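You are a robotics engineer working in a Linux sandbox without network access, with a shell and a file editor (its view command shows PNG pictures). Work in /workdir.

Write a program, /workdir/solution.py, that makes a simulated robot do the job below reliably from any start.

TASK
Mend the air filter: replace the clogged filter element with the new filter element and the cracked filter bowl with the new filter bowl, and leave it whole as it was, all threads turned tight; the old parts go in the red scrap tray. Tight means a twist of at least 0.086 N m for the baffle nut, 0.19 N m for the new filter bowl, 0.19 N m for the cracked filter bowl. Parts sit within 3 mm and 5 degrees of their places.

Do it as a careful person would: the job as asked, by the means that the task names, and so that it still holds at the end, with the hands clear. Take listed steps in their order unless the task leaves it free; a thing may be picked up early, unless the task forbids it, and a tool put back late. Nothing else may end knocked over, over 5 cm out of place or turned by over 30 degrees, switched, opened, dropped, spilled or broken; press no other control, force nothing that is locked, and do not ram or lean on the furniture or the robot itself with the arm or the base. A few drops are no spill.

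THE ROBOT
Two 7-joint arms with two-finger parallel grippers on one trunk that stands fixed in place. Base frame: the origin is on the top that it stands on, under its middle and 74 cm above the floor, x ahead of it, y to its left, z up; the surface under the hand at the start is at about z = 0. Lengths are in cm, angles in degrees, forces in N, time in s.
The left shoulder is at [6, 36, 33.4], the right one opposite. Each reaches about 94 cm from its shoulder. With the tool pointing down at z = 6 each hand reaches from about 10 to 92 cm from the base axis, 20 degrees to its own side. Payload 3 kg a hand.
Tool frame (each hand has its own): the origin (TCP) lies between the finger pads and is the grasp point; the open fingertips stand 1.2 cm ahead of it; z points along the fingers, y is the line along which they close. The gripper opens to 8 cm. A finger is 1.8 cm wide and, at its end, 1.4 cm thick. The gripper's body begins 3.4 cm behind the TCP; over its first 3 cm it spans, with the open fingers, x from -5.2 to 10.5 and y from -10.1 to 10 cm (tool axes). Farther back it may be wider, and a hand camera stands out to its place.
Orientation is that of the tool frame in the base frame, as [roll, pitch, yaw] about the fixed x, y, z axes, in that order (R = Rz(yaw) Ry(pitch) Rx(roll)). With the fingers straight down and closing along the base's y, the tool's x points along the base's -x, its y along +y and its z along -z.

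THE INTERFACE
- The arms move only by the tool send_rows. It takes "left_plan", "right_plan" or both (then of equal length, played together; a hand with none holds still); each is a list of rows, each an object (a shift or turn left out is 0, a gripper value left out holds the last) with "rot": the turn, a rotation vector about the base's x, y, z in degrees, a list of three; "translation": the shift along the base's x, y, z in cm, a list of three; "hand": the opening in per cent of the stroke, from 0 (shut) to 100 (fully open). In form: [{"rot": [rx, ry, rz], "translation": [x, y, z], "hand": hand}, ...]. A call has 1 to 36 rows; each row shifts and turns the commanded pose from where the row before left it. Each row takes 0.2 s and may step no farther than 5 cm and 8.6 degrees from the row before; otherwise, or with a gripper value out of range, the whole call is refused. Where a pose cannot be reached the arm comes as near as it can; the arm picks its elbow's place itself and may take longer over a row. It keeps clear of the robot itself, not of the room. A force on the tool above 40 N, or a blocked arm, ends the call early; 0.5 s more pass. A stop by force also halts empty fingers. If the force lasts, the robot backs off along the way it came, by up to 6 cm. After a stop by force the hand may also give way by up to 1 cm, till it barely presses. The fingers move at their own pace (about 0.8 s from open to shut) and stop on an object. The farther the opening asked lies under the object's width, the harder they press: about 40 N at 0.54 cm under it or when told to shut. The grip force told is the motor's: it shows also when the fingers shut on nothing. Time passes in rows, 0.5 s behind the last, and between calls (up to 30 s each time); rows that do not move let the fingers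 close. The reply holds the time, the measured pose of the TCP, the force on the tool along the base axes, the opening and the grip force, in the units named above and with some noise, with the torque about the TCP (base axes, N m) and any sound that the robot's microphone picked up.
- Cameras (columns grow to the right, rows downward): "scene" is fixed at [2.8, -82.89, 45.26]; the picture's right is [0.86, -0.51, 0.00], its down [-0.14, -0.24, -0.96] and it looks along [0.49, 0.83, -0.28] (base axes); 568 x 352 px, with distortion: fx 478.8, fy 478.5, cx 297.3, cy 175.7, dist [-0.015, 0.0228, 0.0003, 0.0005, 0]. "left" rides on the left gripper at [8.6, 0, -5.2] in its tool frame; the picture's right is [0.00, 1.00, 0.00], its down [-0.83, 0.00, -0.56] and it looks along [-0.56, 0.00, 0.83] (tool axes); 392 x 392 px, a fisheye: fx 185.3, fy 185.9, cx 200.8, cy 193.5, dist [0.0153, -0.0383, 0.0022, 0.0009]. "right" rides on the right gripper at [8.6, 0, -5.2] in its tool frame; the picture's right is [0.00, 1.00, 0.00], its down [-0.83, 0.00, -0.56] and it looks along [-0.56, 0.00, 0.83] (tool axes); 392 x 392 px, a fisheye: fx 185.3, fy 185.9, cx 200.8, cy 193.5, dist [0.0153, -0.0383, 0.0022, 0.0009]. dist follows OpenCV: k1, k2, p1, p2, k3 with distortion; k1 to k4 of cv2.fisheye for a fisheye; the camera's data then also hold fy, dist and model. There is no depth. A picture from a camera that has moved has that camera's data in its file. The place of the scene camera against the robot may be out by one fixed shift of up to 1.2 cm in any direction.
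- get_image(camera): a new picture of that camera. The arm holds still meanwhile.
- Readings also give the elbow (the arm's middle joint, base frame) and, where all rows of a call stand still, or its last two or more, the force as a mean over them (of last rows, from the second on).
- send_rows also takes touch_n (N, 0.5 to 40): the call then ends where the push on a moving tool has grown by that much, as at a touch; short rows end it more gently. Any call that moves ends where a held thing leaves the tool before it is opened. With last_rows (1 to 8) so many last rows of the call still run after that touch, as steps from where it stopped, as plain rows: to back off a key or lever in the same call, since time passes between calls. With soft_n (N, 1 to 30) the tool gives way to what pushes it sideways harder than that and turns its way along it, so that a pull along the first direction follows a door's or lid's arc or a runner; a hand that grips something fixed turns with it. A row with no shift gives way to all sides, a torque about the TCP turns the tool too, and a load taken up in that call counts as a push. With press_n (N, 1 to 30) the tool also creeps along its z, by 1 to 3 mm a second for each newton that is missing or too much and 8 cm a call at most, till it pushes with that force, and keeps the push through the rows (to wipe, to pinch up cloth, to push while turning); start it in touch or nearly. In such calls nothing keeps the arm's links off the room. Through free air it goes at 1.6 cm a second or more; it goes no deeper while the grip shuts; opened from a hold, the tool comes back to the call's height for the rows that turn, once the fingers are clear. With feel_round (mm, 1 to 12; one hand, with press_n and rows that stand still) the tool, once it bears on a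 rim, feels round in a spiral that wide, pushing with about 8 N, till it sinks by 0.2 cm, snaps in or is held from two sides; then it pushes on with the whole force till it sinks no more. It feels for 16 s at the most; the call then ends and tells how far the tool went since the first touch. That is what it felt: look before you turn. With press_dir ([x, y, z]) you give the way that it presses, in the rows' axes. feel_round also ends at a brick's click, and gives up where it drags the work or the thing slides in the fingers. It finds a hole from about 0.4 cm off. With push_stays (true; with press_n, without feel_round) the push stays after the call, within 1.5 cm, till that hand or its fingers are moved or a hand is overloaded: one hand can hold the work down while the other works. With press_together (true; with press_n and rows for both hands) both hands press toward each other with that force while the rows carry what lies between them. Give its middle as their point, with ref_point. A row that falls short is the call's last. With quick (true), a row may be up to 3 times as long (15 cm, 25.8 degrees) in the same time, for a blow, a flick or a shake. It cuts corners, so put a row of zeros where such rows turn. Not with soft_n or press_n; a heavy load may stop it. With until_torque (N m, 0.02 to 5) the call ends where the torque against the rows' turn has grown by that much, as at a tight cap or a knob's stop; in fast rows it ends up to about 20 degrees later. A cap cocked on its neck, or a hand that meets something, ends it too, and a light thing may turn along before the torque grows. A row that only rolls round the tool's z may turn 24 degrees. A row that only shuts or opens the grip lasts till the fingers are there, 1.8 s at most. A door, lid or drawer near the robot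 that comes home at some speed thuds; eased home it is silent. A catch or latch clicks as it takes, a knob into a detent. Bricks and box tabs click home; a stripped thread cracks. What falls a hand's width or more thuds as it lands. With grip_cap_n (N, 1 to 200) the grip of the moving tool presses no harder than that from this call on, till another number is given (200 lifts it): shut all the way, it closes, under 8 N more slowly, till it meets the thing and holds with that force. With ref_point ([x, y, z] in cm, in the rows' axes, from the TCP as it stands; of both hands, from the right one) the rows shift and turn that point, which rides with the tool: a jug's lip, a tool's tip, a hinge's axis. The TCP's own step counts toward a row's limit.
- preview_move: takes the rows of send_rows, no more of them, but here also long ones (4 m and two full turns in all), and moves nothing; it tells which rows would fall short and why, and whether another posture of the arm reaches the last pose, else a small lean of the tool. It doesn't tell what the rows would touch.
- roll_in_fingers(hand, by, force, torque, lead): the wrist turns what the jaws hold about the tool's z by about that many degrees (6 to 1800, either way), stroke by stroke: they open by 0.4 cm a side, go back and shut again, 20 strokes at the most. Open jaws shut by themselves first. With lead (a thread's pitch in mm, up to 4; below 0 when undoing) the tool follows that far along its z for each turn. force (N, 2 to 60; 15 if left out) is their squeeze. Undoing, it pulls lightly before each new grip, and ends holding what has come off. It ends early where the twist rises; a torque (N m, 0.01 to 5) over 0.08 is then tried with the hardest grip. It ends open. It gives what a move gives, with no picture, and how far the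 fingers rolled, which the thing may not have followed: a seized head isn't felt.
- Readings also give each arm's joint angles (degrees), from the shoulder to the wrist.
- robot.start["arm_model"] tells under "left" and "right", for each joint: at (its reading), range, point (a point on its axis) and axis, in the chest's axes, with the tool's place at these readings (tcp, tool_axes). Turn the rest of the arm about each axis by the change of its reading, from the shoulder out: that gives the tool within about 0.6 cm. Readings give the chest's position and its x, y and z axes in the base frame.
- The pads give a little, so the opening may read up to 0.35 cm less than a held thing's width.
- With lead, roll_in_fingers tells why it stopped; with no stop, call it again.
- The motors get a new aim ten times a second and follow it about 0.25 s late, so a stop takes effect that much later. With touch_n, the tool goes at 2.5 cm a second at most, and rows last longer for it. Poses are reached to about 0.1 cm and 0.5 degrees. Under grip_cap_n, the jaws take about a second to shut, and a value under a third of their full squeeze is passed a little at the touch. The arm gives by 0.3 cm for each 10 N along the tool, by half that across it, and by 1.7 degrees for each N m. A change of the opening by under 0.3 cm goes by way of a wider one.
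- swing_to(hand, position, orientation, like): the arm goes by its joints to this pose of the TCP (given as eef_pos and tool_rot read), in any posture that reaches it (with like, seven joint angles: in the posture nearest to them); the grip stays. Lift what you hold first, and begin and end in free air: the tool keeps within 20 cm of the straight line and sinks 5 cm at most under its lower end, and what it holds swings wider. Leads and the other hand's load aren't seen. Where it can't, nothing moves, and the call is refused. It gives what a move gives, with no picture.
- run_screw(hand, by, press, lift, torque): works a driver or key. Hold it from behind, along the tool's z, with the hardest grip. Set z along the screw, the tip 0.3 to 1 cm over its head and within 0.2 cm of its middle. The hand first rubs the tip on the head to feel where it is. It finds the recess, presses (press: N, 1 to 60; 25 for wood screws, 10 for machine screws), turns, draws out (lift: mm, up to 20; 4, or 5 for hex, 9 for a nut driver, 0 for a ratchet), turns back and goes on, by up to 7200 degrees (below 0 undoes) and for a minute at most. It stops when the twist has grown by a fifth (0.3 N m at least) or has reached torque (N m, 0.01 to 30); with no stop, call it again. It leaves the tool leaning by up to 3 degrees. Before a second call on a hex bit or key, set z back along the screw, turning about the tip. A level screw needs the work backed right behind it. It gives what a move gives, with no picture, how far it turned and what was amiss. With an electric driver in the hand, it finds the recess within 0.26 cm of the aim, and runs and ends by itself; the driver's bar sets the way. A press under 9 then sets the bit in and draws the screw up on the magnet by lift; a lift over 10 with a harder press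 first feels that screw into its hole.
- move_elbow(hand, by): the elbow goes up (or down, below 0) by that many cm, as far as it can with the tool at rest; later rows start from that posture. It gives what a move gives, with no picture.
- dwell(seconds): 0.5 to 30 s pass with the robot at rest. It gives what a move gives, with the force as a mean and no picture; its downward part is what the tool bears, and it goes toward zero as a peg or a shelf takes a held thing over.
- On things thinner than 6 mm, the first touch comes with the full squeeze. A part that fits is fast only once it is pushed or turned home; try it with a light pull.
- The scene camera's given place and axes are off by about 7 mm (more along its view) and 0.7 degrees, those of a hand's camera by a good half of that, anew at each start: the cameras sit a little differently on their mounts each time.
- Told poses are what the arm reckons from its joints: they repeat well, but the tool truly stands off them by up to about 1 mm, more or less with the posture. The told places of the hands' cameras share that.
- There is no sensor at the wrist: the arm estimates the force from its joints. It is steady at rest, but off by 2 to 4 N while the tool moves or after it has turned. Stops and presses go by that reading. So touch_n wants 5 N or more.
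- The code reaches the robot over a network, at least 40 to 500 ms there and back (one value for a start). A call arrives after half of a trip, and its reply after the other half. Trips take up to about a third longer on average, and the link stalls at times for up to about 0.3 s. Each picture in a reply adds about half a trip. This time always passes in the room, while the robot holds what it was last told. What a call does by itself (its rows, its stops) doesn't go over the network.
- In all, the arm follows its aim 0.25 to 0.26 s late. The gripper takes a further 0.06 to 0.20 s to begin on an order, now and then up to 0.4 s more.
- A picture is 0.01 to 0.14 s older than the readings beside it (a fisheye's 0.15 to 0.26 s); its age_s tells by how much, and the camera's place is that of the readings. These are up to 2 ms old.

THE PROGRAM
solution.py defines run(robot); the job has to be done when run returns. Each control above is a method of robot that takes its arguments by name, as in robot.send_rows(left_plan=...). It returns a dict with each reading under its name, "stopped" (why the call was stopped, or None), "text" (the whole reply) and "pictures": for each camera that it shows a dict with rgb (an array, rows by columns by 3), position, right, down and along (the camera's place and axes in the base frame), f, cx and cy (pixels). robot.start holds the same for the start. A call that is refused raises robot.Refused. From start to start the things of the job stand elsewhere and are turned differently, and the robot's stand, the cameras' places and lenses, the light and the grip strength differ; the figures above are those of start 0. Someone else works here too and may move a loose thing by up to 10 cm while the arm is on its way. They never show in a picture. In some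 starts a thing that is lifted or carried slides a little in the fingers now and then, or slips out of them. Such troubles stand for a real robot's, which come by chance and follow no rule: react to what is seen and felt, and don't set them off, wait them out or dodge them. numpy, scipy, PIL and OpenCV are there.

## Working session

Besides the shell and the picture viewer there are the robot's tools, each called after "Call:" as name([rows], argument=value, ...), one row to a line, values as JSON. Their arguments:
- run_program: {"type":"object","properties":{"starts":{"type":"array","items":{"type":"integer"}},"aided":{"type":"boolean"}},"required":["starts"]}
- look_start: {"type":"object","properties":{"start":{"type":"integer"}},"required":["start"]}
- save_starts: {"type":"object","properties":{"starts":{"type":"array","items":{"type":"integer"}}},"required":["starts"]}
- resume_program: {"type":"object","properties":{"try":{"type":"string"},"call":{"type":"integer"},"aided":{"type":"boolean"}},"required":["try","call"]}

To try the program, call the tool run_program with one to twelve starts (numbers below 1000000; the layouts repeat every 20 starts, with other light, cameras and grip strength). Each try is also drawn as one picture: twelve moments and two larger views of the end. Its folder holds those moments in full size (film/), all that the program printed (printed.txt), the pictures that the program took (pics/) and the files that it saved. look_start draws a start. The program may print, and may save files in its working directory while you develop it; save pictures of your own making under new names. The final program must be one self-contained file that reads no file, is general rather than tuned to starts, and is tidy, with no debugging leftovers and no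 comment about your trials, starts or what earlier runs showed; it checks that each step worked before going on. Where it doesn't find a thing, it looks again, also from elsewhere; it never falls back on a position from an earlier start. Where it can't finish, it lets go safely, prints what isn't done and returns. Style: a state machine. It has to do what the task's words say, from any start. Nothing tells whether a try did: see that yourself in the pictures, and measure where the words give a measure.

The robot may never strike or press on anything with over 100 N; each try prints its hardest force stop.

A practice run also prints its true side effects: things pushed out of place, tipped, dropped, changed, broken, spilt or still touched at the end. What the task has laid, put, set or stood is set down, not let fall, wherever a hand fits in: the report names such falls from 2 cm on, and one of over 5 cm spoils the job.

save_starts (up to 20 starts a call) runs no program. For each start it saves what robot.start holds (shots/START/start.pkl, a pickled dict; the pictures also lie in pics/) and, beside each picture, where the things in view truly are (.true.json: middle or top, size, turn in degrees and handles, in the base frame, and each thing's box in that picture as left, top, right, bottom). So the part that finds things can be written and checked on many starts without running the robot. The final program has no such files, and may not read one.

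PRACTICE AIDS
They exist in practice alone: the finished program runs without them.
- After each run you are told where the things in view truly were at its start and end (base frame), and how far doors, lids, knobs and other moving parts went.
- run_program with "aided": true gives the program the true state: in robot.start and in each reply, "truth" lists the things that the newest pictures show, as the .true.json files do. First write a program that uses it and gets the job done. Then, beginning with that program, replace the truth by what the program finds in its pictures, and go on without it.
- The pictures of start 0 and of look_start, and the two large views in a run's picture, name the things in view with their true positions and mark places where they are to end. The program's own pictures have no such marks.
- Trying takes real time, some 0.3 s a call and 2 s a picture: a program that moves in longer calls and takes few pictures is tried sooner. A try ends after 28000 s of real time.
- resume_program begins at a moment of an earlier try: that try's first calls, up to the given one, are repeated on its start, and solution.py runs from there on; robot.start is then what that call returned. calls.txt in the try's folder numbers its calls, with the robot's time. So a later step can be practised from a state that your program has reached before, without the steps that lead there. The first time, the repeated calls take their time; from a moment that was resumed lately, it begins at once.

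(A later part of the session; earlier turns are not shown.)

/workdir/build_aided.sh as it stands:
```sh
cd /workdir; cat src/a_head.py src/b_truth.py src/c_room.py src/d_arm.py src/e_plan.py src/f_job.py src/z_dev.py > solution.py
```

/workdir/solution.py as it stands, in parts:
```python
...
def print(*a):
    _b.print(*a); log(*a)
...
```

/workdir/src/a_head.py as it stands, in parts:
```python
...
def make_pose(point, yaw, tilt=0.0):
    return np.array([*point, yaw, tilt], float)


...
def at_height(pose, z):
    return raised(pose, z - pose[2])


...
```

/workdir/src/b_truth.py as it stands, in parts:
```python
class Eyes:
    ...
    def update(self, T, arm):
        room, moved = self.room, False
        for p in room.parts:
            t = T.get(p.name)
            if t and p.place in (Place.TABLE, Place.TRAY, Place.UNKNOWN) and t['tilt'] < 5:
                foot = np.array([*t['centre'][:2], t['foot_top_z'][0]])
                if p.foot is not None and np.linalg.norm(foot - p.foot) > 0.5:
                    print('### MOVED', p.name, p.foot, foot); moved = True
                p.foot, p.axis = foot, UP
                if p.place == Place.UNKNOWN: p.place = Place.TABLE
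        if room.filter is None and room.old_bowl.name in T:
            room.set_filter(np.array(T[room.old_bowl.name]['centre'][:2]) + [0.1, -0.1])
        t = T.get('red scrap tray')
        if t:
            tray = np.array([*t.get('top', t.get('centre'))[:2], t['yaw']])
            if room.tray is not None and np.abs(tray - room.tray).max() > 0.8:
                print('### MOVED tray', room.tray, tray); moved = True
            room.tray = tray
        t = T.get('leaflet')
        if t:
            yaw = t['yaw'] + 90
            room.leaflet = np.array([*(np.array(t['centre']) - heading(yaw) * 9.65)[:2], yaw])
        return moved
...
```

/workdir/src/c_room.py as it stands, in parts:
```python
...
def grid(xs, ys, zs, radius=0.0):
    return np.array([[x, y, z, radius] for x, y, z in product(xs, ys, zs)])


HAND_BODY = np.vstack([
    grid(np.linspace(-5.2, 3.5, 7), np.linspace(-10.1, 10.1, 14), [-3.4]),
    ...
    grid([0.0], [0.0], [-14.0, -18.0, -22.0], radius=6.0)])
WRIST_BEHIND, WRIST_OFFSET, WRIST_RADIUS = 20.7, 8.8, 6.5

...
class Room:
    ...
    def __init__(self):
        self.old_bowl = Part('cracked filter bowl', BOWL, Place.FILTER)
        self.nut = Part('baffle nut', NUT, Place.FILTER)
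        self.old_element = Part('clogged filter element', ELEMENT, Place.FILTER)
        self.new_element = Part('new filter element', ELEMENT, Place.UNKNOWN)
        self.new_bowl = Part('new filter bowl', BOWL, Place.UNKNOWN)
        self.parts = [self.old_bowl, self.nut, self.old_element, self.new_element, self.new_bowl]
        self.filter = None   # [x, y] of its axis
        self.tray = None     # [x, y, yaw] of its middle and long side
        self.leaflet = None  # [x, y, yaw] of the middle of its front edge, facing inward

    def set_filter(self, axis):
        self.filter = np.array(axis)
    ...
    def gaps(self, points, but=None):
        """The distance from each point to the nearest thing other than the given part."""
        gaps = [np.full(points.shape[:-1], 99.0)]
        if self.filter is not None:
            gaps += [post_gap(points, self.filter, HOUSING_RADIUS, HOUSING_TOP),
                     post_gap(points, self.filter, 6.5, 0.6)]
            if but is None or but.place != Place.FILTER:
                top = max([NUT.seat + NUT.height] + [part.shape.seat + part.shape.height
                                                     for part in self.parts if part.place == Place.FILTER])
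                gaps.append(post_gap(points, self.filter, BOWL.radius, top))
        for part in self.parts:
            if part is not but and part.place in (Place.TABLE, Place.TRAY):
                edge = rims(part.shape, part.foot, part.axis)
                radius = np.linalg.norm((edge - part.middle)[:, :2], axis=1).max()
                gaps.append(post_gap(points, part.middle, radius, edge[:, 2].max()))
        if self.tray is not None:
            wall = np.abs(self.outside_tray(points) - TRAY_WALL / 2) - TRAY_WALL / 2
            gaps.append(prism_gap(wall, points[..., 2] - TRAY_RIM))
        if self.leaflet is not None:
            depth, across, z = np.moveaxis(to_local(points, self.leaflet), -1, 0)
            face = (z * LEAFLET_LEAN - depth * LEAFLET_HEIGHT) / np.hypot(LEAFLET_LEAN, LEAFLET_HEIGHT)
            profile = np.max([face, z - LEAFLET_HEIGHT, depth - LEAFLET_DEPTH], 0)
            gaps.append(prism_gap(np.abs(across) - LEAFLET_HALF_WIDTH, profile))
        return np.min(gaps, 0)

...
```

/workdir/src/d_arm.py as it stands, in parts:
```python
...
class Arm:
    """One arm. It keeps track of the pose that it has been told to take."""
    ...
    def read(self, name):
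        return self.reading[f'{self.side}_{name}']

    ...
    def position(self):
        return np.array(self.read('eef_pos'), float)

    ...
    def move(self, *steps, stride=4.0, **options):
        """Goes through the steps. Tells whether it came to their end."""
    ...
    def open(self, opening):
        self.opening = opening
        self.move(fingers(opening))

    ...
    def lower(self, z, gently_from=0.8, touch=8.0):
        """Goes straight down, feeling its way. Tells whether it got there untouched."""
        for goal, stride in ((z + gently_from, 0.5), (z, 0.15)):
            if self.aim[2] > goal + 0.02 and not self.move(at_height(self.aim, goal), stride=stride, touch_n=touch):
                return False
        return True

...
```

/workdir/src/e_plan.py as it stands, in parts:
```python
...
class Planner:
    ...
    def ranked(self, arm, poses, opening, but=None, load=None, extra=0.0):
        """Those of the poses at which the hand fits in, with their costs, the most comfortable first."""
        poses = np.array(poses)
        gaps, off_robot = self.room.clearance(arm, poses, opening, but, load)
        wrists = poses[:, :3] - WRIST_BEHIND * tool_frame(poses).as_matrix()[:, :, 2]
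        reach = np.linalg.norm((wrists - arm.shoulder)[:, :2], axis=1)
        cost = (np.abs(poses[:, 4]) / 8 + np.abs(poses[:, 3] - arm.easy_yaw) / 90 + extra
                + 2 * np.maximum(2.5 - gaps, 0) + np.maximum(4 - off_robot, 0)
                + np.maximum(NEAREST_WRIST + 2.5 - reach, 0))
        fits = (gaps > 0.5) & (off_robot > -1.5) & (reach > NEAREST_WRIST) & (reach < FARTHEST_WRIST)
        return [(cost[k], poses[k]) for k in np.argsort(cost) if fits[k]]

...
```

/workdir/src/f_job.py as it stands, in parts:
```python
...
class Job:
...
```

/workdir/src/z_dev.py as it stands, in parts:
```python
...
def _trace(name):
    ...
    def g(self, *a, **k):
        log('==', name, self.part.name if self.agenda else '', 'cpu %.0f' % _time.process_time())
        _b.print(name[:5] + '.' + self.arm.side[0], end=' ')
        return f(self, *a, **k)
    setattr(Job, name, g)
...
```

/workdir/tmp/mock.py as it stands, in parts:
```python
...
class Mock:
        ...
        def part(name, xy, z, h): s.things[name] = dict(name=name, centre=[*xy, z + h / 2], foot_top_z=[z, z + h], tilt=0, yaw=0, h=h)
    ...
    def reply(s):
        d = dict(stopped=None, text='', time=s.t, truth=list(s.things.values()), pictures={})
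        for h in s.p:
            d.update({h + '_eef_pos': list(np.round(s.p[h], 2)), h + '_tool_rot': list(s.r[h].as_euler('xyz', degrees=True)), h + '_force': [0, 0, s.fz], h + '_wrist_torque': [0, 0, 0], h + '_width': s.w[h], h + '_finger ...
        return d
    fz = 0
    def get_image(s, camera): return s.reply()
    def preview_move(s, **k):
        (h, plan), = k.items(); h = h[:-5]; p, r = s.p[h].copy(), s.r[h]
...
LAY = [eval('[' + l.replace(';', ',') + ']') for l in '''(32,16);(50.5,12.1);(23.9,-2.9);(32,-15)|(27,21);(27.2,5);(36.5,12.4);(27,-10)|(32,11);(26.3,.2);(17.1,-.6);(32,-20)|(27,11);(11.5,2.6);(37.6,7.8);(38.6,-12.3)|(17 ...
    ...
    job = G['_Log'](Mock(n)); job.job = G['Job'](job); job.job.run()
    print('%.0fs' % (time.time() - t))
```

View /workdir/tmp/a.png

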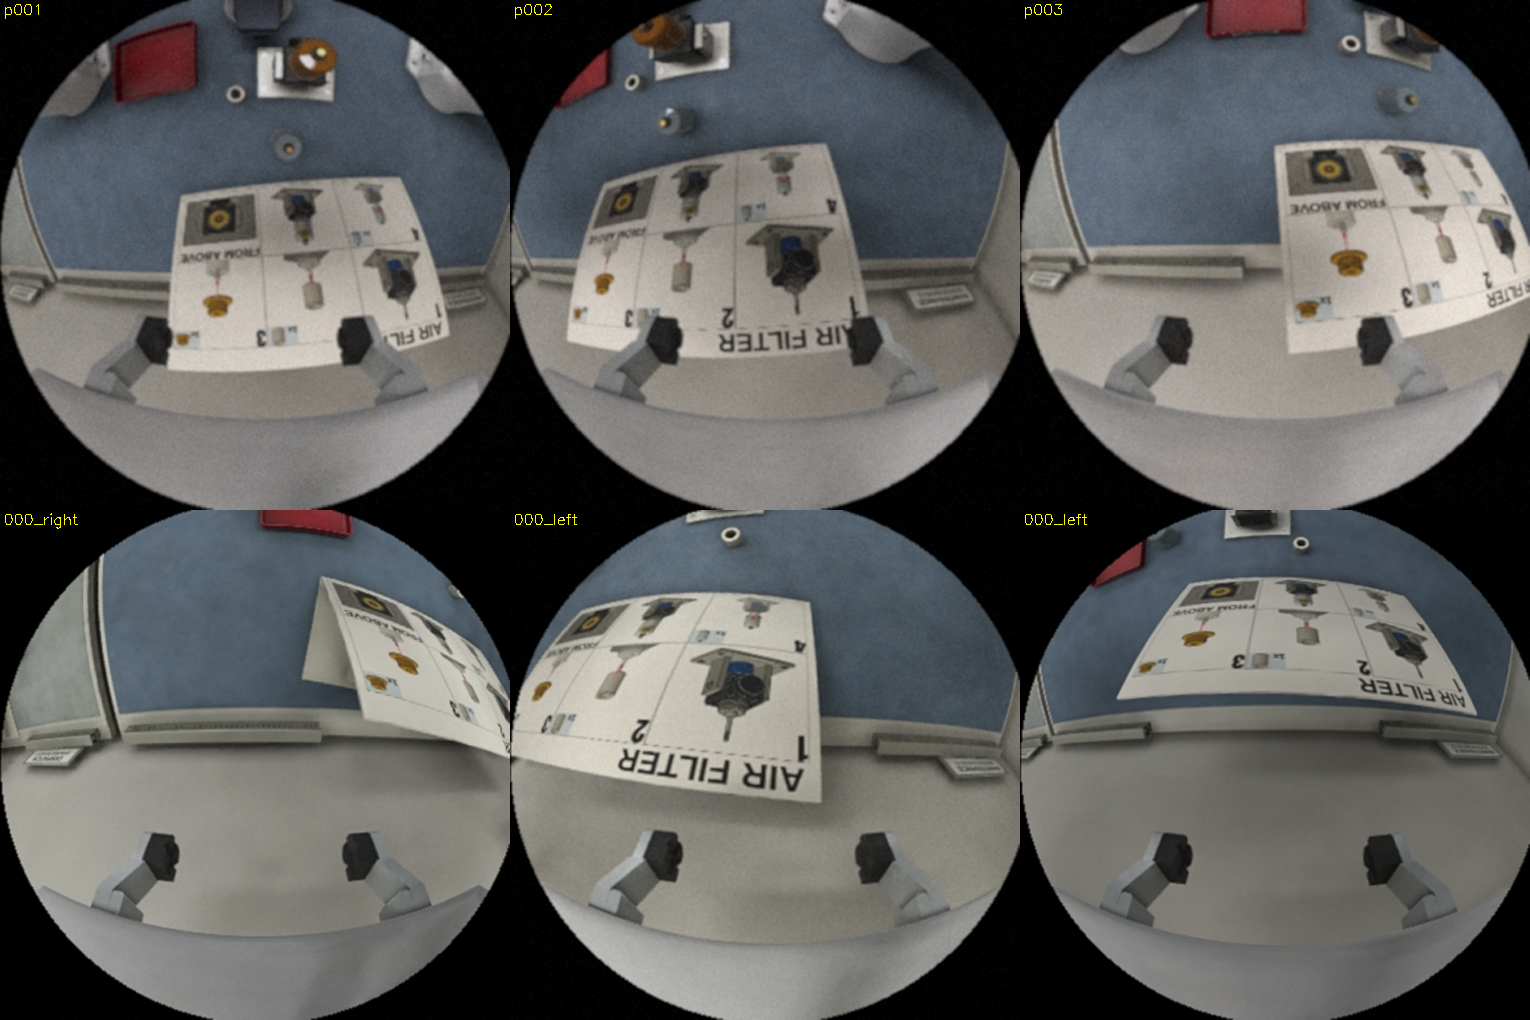

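```bash
cd /workdir && python3 - <<'E'
import cv2, numpy as np, pickle, glob
def crop(f, box, s):
    im=cv2.imread(f); x0,y0,x1,y1=box
    return cv2.resize(im[y0:y1,x0:x1],None,fx=s,fy=s,interpolation=cv2.INTER_CUBIC)
ims=[crop('shots/5/pics/000_scene.png',(170,0,440,70),3.5),crop('shots/8/pics/000_scene.png',(250,0,568,130),3),crop('shots/19/pics/000_scene.png',(190,20,520,140),3),crop('shots/14/pics/000_scene.png',(100,0,420,90),3)]
ims+= [crop('shots/8/pics/000_scene.png',(150,160,260,300),4), crop('shots/19/pics/000_scene.png',(260,180,360,290),4)]
W=2000; M=np.zeros((1300,W,3),np.uint8)
pos=[(0,0),(960,0),(0,400),(1000,400),(0,740),(460,780)]
for i,(x,y) in zip(ims,pos):
    h=min(i.shape[0],1300-y); w=min(i.shape[1],W-x); M[y:y+h,x:x+w]=i[:h,:w]
for k,f in enumerate(['runs/018_start1/p014.pkl','runs/018_start1/p010.pkl']):
    im=list(pickle.load(open(f,'rb'))['pictures'].values())[0]['rgb'][:,:,::-1]
    M[740:740+540,900+k*545:900+k*545+540]=cv2.resize(np.clip(im[100:280,110:290].astype(float)*1.6,0,255).astype(np.uint8),None,fx=3,fy=3,interpolation=cv2.INTER_CUBIC)
cv2.imwrite('tmp/a.png',M)
E
```

```text
(no output)
```

View /workdir/tmp/a.png

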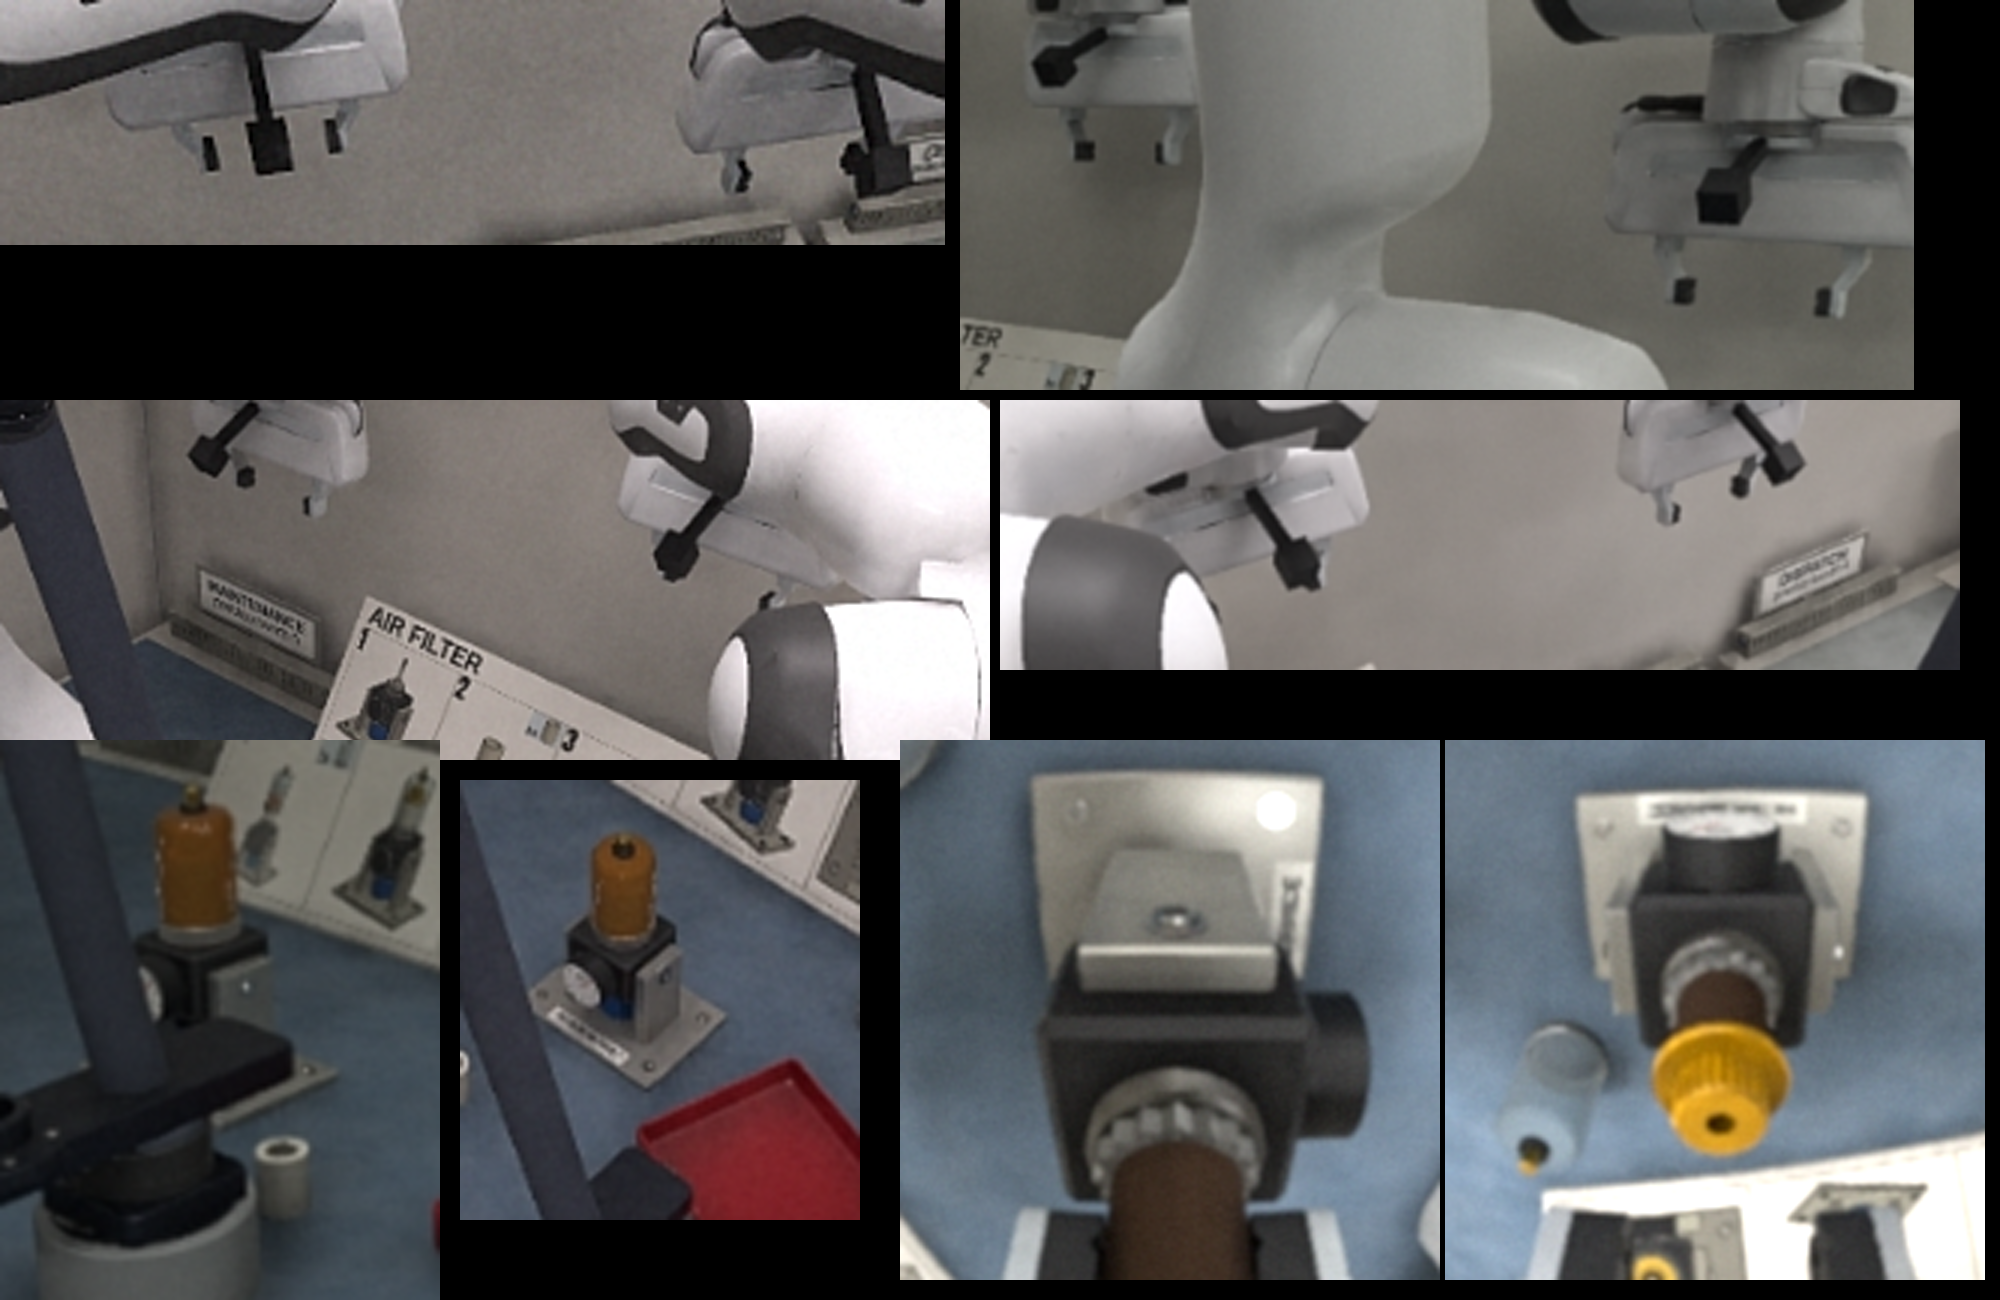

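```bash
cd /workdir && cat > tmp/geo.py <<'E'
import pickle, numpy as np, cv2
def load(f):
    d = pickle.load(open(f, 'rb')); return d, list(d['pictures'].values())[0]
def axes(p): return np.array([p['right'], p['down'], p['along']], float)
def project(p, X):
    c = (np.asarray(X, float) - p['position']) @ axes(p).T
    r = np.hypot(c[..., 0], c[..., 1]); t = np.arctan2(r, c[..., 2]); k = p['dist']
    td = t * (1 + k[0] * t**2 + k[1] * t**4 + k[2] * t**6 + k[3] * t**8)
    return np.stack([p['cx'] + p['f'] * td * c[..., 0] / r, p['cy'] + p['fy'] * td * c[..., 1] / r], -1)
def ray(p, uv):
    uv = np.asarray(uv, float); x = (uv[..., 0] - p['cx']) / p['f']; y = (uv[..., 1] - p['cy']) / p['fy']
    td = np.hypot(x, y); k = p['dist']; t = td.copy()
    for _ in range(20): t = td / (1 + k[0] * t**2 + k[1] * t**4 + k[2] * t**6 + k[3] * t**8)
    return np.stack([np.sin(t) * x / td, np.sin(t) * y / td, np.cos(t)], -1) @ axes(p)
def at_z(p, uv, z):
    d = ray(p, uv); return p['position'] + d * ((z - p['position'][2]) / d[..., 2])[..., None]
def ortho(p, x0, x1, y0, y1, z, s):
    X, Y = np.meshgrid(np.arange(x1, x0, -1 / s), np.arange(y1, y0, -1 / s), indexing='ij')
    uv = project(p, np.stack([X, Y, np.full_like(X, z)], -1)).astype(np.float32)
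    return cv2.remap(p['rgb'][:, :, ::-1], uv[..., 0], uv[..., 1], cv2.INTER_CUBIC)
def box(lo, hi):
    E = []
    for a in range(3):
        for u in (0, 1):
            for v in (0, 1):
                P = np.zeros((12, 3)); b, c = [k for k in range(3) if k != a]
                P[:, a] = np.linspace(lo[a], hi[a], 12); P[:, b] = (lo, hi)[u][b]; P[:, c] = (lo, hi)[v][c]; E.append(P)
    return E
def draw(p, curves, win, s, gain=1.4):
    x0, y0, x1, y1 = win
    im = cv2.resize(np.clip(p['rgb'][y0:y1, x0:x1, ::-1] * gain, 0, 255).astype(np.uint8), None, fx=s, fy=s, interpolation=cv2.INTER_CUBIC)
    for C, col in curves:
        uv = (project(p, C) - [x0, y0] + 0.5) * s - 0.5
        cv2.polylines(im, [np.round(uv * 16).astype(np.int32)], False, col, 1, cv2.LINE_AA, 4)
    return im
E
python3 - <<'E'
import sys; sys.path.insert(0,'/workdir/tmp')
from geo import *
F=np.array([27,21,0.])
cur=[(F+c,(0,255,0)) for c in box([-2.5,-2.5,4.5],[2.5,2.5,9.0])]+[(F+c,(0,255,255)) for c in box([-2,-3.3,.5],[2,3.3,8.0])]+[(F+c,(0,0,255)) for c in box([-4,-5.5,0],[4,5.5,.5])]
a=np.linspace(0,6.3,30); cur+=[(F+np.c_[np.full(30,-4.0),1.75*np.cos(a),6.7+1.75*np.sin(a)],(255,0,255))]
ims=[draw(load(f'/workdir/runs/018_start1/p0{k}.pkl')[1],cur,(110,90,290,270),3.6) for k in ('14','10','23')]
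cv2.imwrite('/workdir/tmp/a.png',np.hstack(ims))
# mat extent
import glob
ims=[]
for f in ['019_start16','019_start14','019_start8','019_start10','018_start1']:
    p=load(f'/workdir/runs/{f}/p003.pkl')[1]; im=ortho(p,-10,90,-70,30,0,3.8)
    for x in range(0,90,10): cv2.putText(im,str(x),(2,int((90-x)*3.8)),0,.4,(0,255,255),1); cv2.line(im,(20,int((90-x)*3.8)),(60,int((90-x)*3.8)),(0,255,255))
    ims.append(im)
b=np.hstack(ims); a=cv2.imread('/workdir/tmp/a.png'); M=np.zeros((a.shape[0]+b.shape[0],max(a.shape[1],b.shape[1]),3),np.uint8); M[:a.shape[0],:a.shape[1]]=a; M[a.shape[0]:,:b.shape[1]]=b
cv2.imwrite('/workdir/tmp/a.png',M)
E
```

```text
(no output)
```

View /workdir/tmp/a.png

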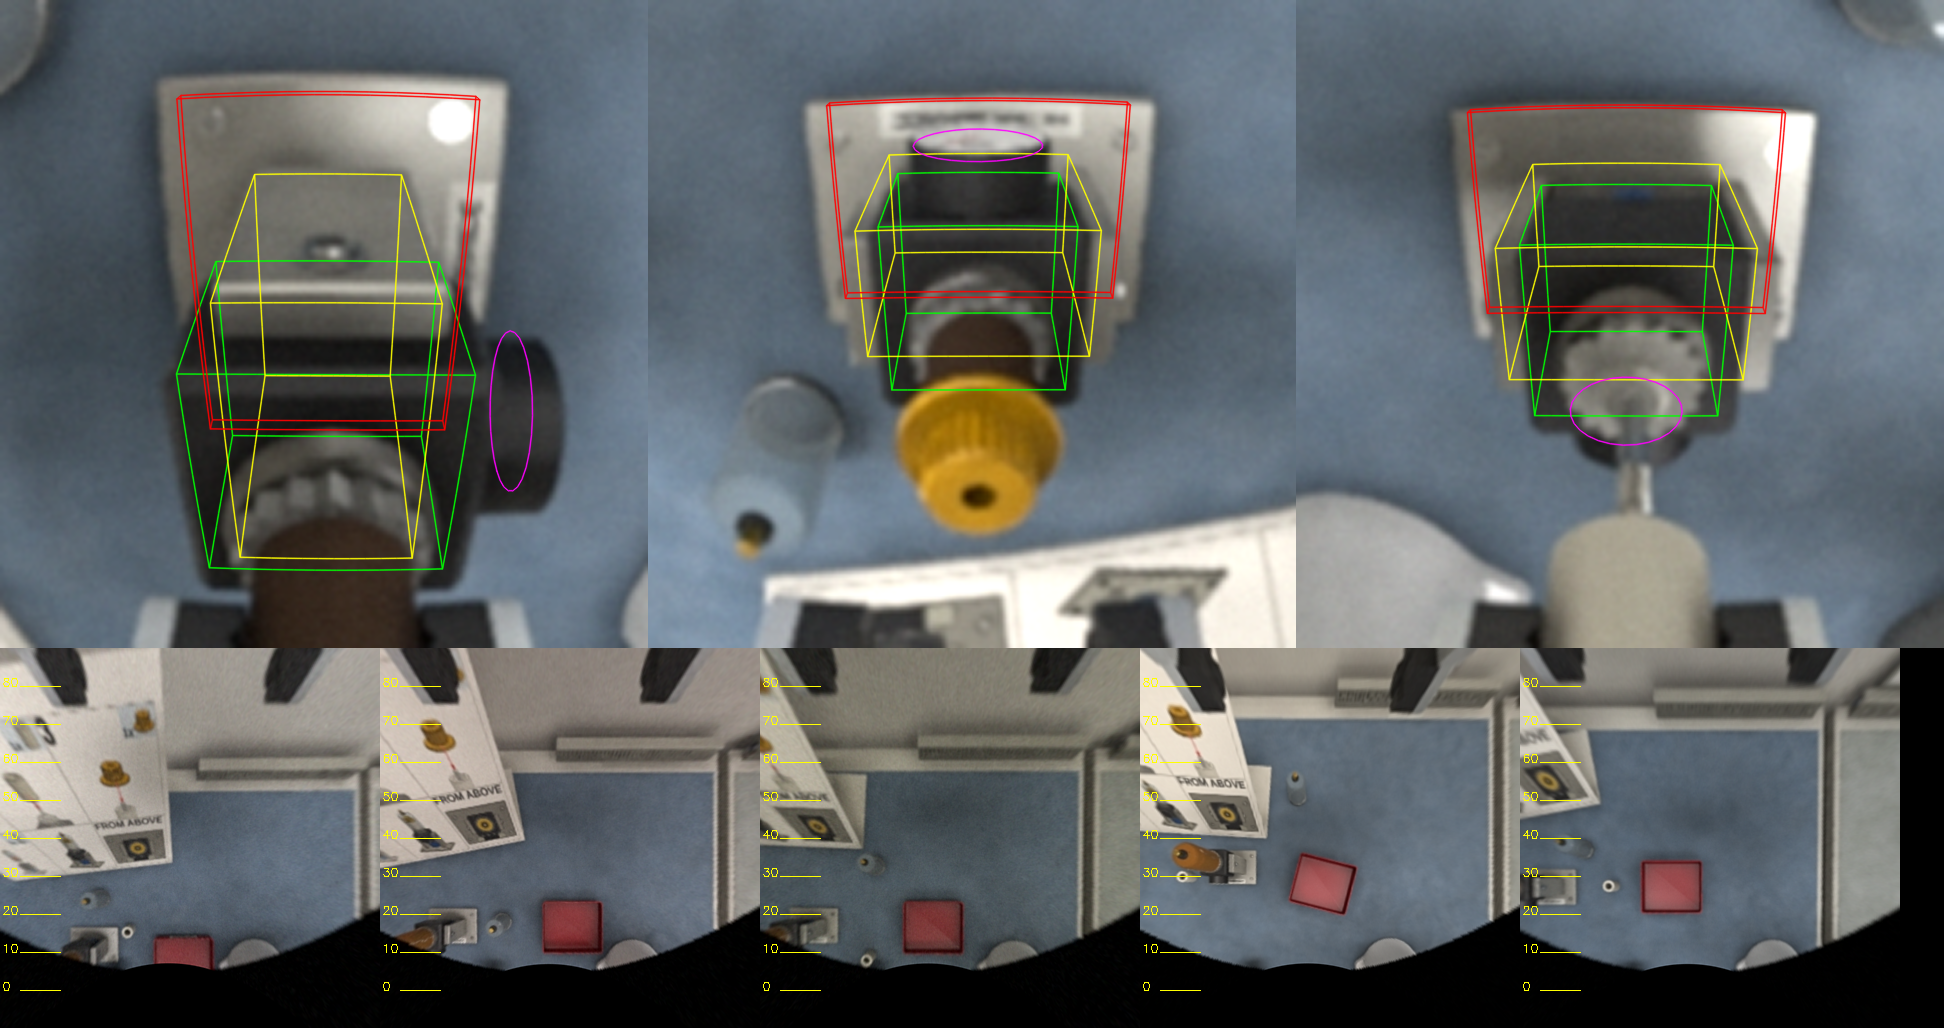

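```bash
cd /workdir && python3 - <<'E'
import sys; sys.path.insert(0,'/workdir/tmp')
import mock, numpy as np
for n in range(20):
    t=mock.Mock(n).things['leaflet']; y=t['yaw']+90
    print(n, mock.LAY[n][0], np.round(np.array(t['centre'][:2])-9.65*np.array([np.cos(np.radians(y)),np.sin(np.radians(y))]),1), y, end=' | ')
E
cat src/a_head.py src/d_arm.py > solution.py; cat >> solution.py <<'E'

import pickle
def run(robot):
    L, R = Arm(robot, 'left'), Arm(robot, 'right')
    L.move(make_pose([45, 22, 40], 0))
    def pic(n):
        r = robot.get_image(camera='right'); pickle.dump(dict(pictures=r['pictures'], left=L.pose), open(n + '.pkl', 'wb'))
    R.move(at_height(R.aim, 45), make_pose([45, -25, 50], 90), make_pose([45, -8, 50], 90, 55)); pic('side')
    L.move(make_pose([45, 22, 40], -90)); pic('front')
    L.move(make_pose([45, 22, 40], 0))
    R.move(make_pose([45, -25, 50], 90))
    L.move(at_height(L.aim, 48), make_pose([38, 40, 55], 0), make_pose([30, 42, 75], 0))
    R.move(make_pose([42, 0, 30], 90))
    for yaw, x0, y, z in ((180, 42, 16, 1.6), (180, 42, 24, 1.6), (180, 42, 8.5, 1.6), (180, 42, 16, 4.5), (90, 48, 16, 1.6), (0, 48, 16, 1.6)):
        R.move(make_pose([x0, y, 25], yaw), make_pose([x0, y, 12], yaw))
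        ok = R.lower(z, gently_from=0)
        done = R.move(make_pose([x0 - 6.5, y, R.aim[2]], yaw), stride=0.15, touch_n=6)
        print(yaw, y, z, ok, done, R.position, R.read('force'), 'extent', round(R.position[0] - 34.8, 2))
        R.move(make_pose([x0, y, R.aim[2]], yaw), make_pose([x0, y, 25], yaw))
E
```

```text
0 (32, 16) [56.1 12. ] 2.0 | 1 (27, 21) [44.5 29.1] 10.0 | 2 (32, 11) [44.3 11.4] 15.0 | 3 (27, 11) [47.6 22. ] 4.0 | 4 (17, 21) [37.4 33.1] -5.0 | 5 (32, 6) [40.9 15.9] -12.0 | 6 (32, 16) [55.7 10.8] 5.0 | 7 (32, 16) [53.7  7.8] -1.0 | 8 (17, 16) [37.8 24.3] -2.0 | 9 (22, 16) [42.8 13.2] 3.0 | 10 (32, 6) [41. 18.] -3.0 | 11 (22, 6) [40.1 -1.8] -7.0 | 12 (32, 21) [49.1 34.5] -21.0 | 13 (27, 21) [45.3 31.2] -11.0 | 14 (17, 11) [35.5 12.8] 11.0 | 15 (27, 6) [48.6 16.6] 9.0 | 16 (12, 6) [31.2  6.4] 6.0 | 17 (27, 11) [41.2 19. ] -2.0 | 18 (22, 11) [38.3 23.1] -3.0 | 19 (22, 16) [39.9 20. ] -2.0 | 
```

Call:
run_program(starts=[7])

```text
start 7: the program ran to its end; ended at 109 s after 33 calls; force stops 0; side effects: none; picture: runs/020_start7/film.png
truly, at the start (base frame, cm): new filter element middle [23.9, 24.4, 1.6], turned 175.0 degrees; new filter bowl middle [30.6, 3.4, 4.3], turned -52.0 degrees; cracked filter bowl middle [32.0, 16.0, 13.3], turned -90.0 degrees; red scrap tray top [32.0, -15.0, 0.4], turned -90.0 degrees; leaflet middle [63.3, 7.6, 13.3], turned -91.0 degrees
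truly, at the end (base frame, cm): new filter element middle [23.9, 24.4, 1.6], turned 175.0 degrees; new filter bowl middle [30.6, 3.4, 4.3], turned -52.0 degrees; cracked filter bowl middle [32.0, 16.0, 13.3], turned -90.0 degrees; red scrap tray top [32.0, -15.0, 0.4], turned -90.0 degrees; leaflet middle [63.4, 7.6, 13.3], turned -91.0 degrees; red scrap tray middle [32.0, -15.0, 1.3], turned -90.0 degrees
180 16 1.6 True False [39.93 15.98  1.58] [2.3, 0.4, -0.2] extent 5.13
180 24 1.6 True False [37.32 24.1   1.79] [1.0, 0.3, -2.2] extent 2.52
180 8.5 1.6 True False [37.36  8.45  1.39] [2.8, -2.5, -2.6] extent 2.56
180 16 4.5 True False [39.37 15.98  4.55] [1.9, 1.1, -1.6] extent 4.57
90 16 1.6 False False [44.83 15.95  3.63] [-0.2, 0.0, 0.0] extent 10.03
0 16 1.6 True False [45.65 16.05  1.64] [0.0, 0.0, -2.3] extent 10.85
```

```bash
cd /workdir && python3 - <<'E'
import sys; sys.path.insert(0,'/workdir/tmp')
from geo import *
from scipy.spatial.transform import Rotation as R
ims=[]
for n in ('side','front'):
    d,p=load(f'/workdir/runs/020_start7/{n}.pkl'); P=d['left']; Rm=R.from_euler('ZY',[P[3],180-P[4]],degrees=True)
    cur=[(P[:3]+Rm.apply(c),(0,255,0)) for c in box([-2.6,-10.1,-10],[2.6,10.1,-3.4])]+[(P[:3]+Rm.apply(c),(0,255,255)) for c in box([-5.2,-2.5,-10],[-2.6,2.5,-3.4])]+[(P[:3]+Rm.apply(c),(0,0,255)) for c in box([7,-1.5,-8],[10.8,1.5,-3.4])]
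    c=project(p,P[:3]+[0,0,8]).astype(int); print(c); x0,y0=np.clip(c-80,0,232)
    ims+= [draw(p,[],(x0,y0,x0+160,y0+160),3,1.1), draw(p,cur,(x0,y0,x0+160,y0+160),3,1.1)]
cv2.imwrite('/workdir/tmp/a.png',np.hstack(ims))
E
```

```text
[200 205]
[200 205]
```

View /workdir/tmp/a.png

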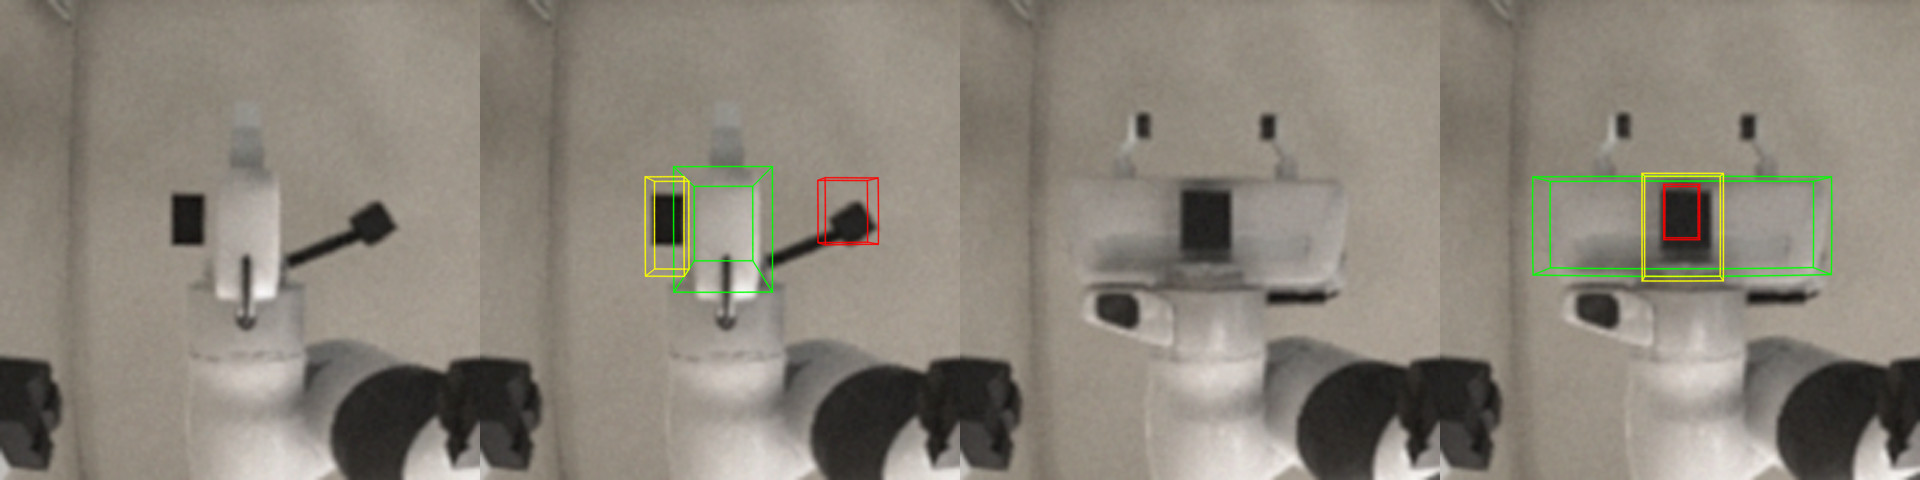

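```bash
cd /workdir && python3 - <<'E'
import re
s=open('src/c_room.py').read()
a=s.index('HAND_BODY = '); b=s.index('WRIST_BEHIND,')
s=s[:a]+'''ACROSS_HAND = np.linspace(-10.1, 10.1, 14)
HAND_BODY = np.vstack([
    grid([-2.4, 0.0, 2.4], ACROSS_HAND, [-3.4]),
    grid([-2.6, 2.6], ACROSS_HAND, [-6.5]),
    grid([-3.1, 3.1], ACROSS_HAND[[0, 3, 10, 13]], [-10.0, -14.0]),
    grid([-5.2, -3.8], [-1.7, 0.0, 1.7], [-4.5, -8.3]),                 # the box behind
    grid([4.5, 6.2, 7.8, 9.3, 10.8], [-1.5, 1.5], [-4.6, -8.3]),        # the camera
    grid([0.0], [0.0], [-13.0, -17.0, -21.0], radius=5.0)])
'''+s[b:]
s=s.replace("""        self.leaflet = None  # [x, y, yaw] of the middle of its front edge, facing inward
""","""        self.leaflet = None  # [x, y, yaw] of the middle of its front edge, facing inward
        self.far_edge = 99.0  # x at which the mat ends, before the wall
""")
s=s.replace("gaps = [np.full(points.shape[:-1], 99.0)]","gaps = [self.far_edge + 1.0 - points[..., 0]]")
open('src/c_room.py','w').write(s)
s=open('src/b_truth.py').read()
s=s.replace("+ [0.1, -0.1])\n","+ [0.1, -0.1]); room.far_edge = room.filter[0] + 40\n")
open('src/b_truth.py','w').write(s)
s=open('src/e_plan.py').read()
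s=s.replace("""        fits = (gaps > 0.5) &""","""        least = 0.3 if arm.load else 0.6
        fits = (gaps > least) &""")
open('src/e_plan.py','w').write(s)
s=open('tmp/mock.py').read()
s=s.replace("s.reply()\nLAY","s.reply()\nLAY").replace("'%.0fs' % (time.time() - t)","'%.0fs' % (time.time() - t)")
open('tmp/mock.py','w').write(s)
s=open('src/z_dev.py').read()
s=s.replace("        _b.print(name[:5] + '.' + self.arm.side[0], end=' ')\n","        if name in ('search', 'recover', 'give_up', 'inspect'): _b.print(name, end=' ')\n")
s=s.replace("def run(robot):","""_l, _g = Job.lift, Job.let_go
def _lift(self, part):
    _b.print('^%s:%s(%.0f,%.0f)' % (part.name[:1] + part.name.split()[-1][:1], self.arm.side[0], *self.arm.aim[3:]), end=' '); _l(self, part)
def _let_go(self, place, o):
    _b.print('v%s(%.0f,%.0f)' % (place.name[:2], *self.arm.aim[:2]), end=' '); _g(self, place, o)
Job.lift, Job.let_go = _lift, _let_go
def run(robot):""")
open('src/z_dev.py','w').write(s)
E
sh build_aided.sh; python3 tmp/mock.py 2>&1 | cut -c1-250
```

```text
0: ^cb:r(180,0) vTR(33,-17) ^bn:r(180,0) vTA(44,30) ^ce:r(90,-30) vTR(34,-10) ^ne:r(15,0) vFI(32,16) ^bn:r(180,0) ^nb:r(180,0) inspect 2s
1: ^cb:r(180,0) vTR(26,-8) ^bn:r(180,0) vTA(46,-4) ^ce:r(90,0) vTR(29,-14) ^ne:r(45,0) vFI(27,21) ^bn:r(180,0) ^nb:r(105,0) inspect 2s
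2: ^cb:r(180,0) vTR(35,-16) ^bn:r(180,0) vTA(52,-22) ^ce:l(-90,0) vTR(30,-24) ^ne:r(45,0) vFI(32,11) ^bn:r(180,0) ^nb:r(90,0) inspect 2s
3: ^cb:r(180,0) vTR(40,-14) ^bn:r(180,0) vTA(36,28) ^ce:r(90,-15) vTR(36,-8) ^ne:r(60,0) vFI(27,11) ^bn:r(180,0) ^nb:r(135,0) inspect 2s
4: ^cb:r(180,0) vTR(23,-5) ^bn:r(180,0) vTA(40,-2) ^ce:r(90,0) vTR(17,-2) ^ne:r(-30,0) vFI(17,21) ^bn:r(180,0) ^nb:r(75,0) inspect 2s
5: ^cb:r(180,0) vTR(35,-21) ^bn:r(180,0) vTA(32,28) ^ce:l(-90,0) vTR(30,-30) ^ne:r(75,0) vFI(32,6) ^bn:r(180,0) ^nb:r(210,0) inspect 2s
6: ^cb:r(180,0) vTR(33,-17) ^bn:r(180,0) vTA(52,-22) ^ce:r(90,-15) vTR(30,-10) ^ne:r(120,0) vFI(32,16) ^bn:r(180,0) ^nb:r(180,0) inspect 2s
7: ^cb:r(180,0) vTR(33,-17) ^bn:r(180,0) vTA(50,-24) ^ce:r(90,-15) vTR(30,-10) ^ne:r(90,0) vFI(32,16) ^bn:r(180,0) ^nb:r(90,0) inspect 2s
8: ^cb:r(90,-15) vTR(20,-11) ^bn:r(180,0) vTA(36,-16) ^ce:l(-75,-30) vTR(19,-17) ^ne:r(60,0) vFI(17,16) ^bn:r(180,0) ^nb:r(-15,0) inspect 3s
9: ^cb:r(180,0) vTR(28,-10) ^bn:r(180,0) vTA(48,-22) ^ce:r(90,0) vTR(35,-9) ^ne:r(15,0) vFI(22,16) ^bn:r(180,0) ^nb:r(210,0) inspect 2s
10: ^cb:r(180,0) vTR(31,-15) ^bn:r(180,0) vTA(46,-24) ^ce:l(-90,0) vTR(25,-22) ^ne:r(60,0) vFI(32,6) ^bn:r(180,0) ^nb:r(90,0) inspect 2s
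11: ^cb:l(-90,0) vTR(23,-23) ^bn:r(180,0) vTA(38,30) ^ce:l(-90,-30) vTR(25,-27) ^ne:r(225,15) vTA(32,22) ^ne:r(180,0) vFI(22,6) ^bn:r(180,0) ^nb:r(195,0) inspect 4s
12: ^cb:r(180,0) vTR(33,-12) ^bn:r(180,0) vTA(22,6) ^ce:r(90,-15) vTR(30,-5) ^ne:r(15,15) vTA(48,-2) ^ne:r(180,0) vFI(32,21) ^bn:r(180,0) ^nb:r(225,0) inspect 3s
13: ^cb:r(180,0) vTR(26,-8) ^bn:r(180,0) vTA(46,-4) ^ce:r(90,0) vTR(29,-14) ^ne:r(-15,0) vFI(27,21) ^bn:r(180,0) ^nb:r(120,0) inspect 1s
14: ^cb:l(-75,-15) vTR(18,-18) ^bn:r(180,0) vTA(36,-20) ^ce:l(-90,-30) vTR(21,-22) ^ne:r(30,-15) vTA(44,-24) ^ne:r(180,0) vFI(17,11) ^bn:r(180,0) ^nb:r(45,0) inspect 4s
15: ^cb:r(180,0) vTR(34,-16) ^bn:r(180,0) vTA(36,22) ^ce:r(90,0) vTR(35,-24) ^ne:r(30,-45) vTA(52,-20) ^ne:r(180,0) vFI(27,6) ^bn:r(180,0) ^nb:r(105,0) inspect 2s
16: ^cb:l(-105,0) vTR(9,-19) ^bn:r(180,0) vTA(18,24) ^ce:r(60,-30) vTR(8,-13) ^ne:l(-75,-30) vTA(24,-8) ^ne:r(135,0) vFI(12,6) ^bn:r(15,0) ^nb:r(135,0) inspect 4s
17: ^cb:l(-90,0) vTR(28,-22) ^bn:r(180,0) vTA(46,-16) ^ce:r(90,-15) vTR(25,-16) ^ne:r(225,0) vFI(27,11) ^bn:r(180,0) ^nb:r(180,0) inspect 3s
18: ^cb:r(90,-15) vTR(25,-16) ^bn:r(180,0) vTA(42,-12) ^ce:l(-90,-15) vTR(24,-25) ^ne:r(120,0) vFI(22,11) ^bn:r(180,0) ^nb:r(-15,0) inspect 3s
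19: ^cb:r(180,0) vTR(17,-4) ^bn:r(180,0) vTA(32,-14) ^ce:r(90,-15) vTR(17,3) ^ne:r(120,0) vFI(22,16) ^bn:r(180,0) ^nb:r(-45,0) inspect 2s
```

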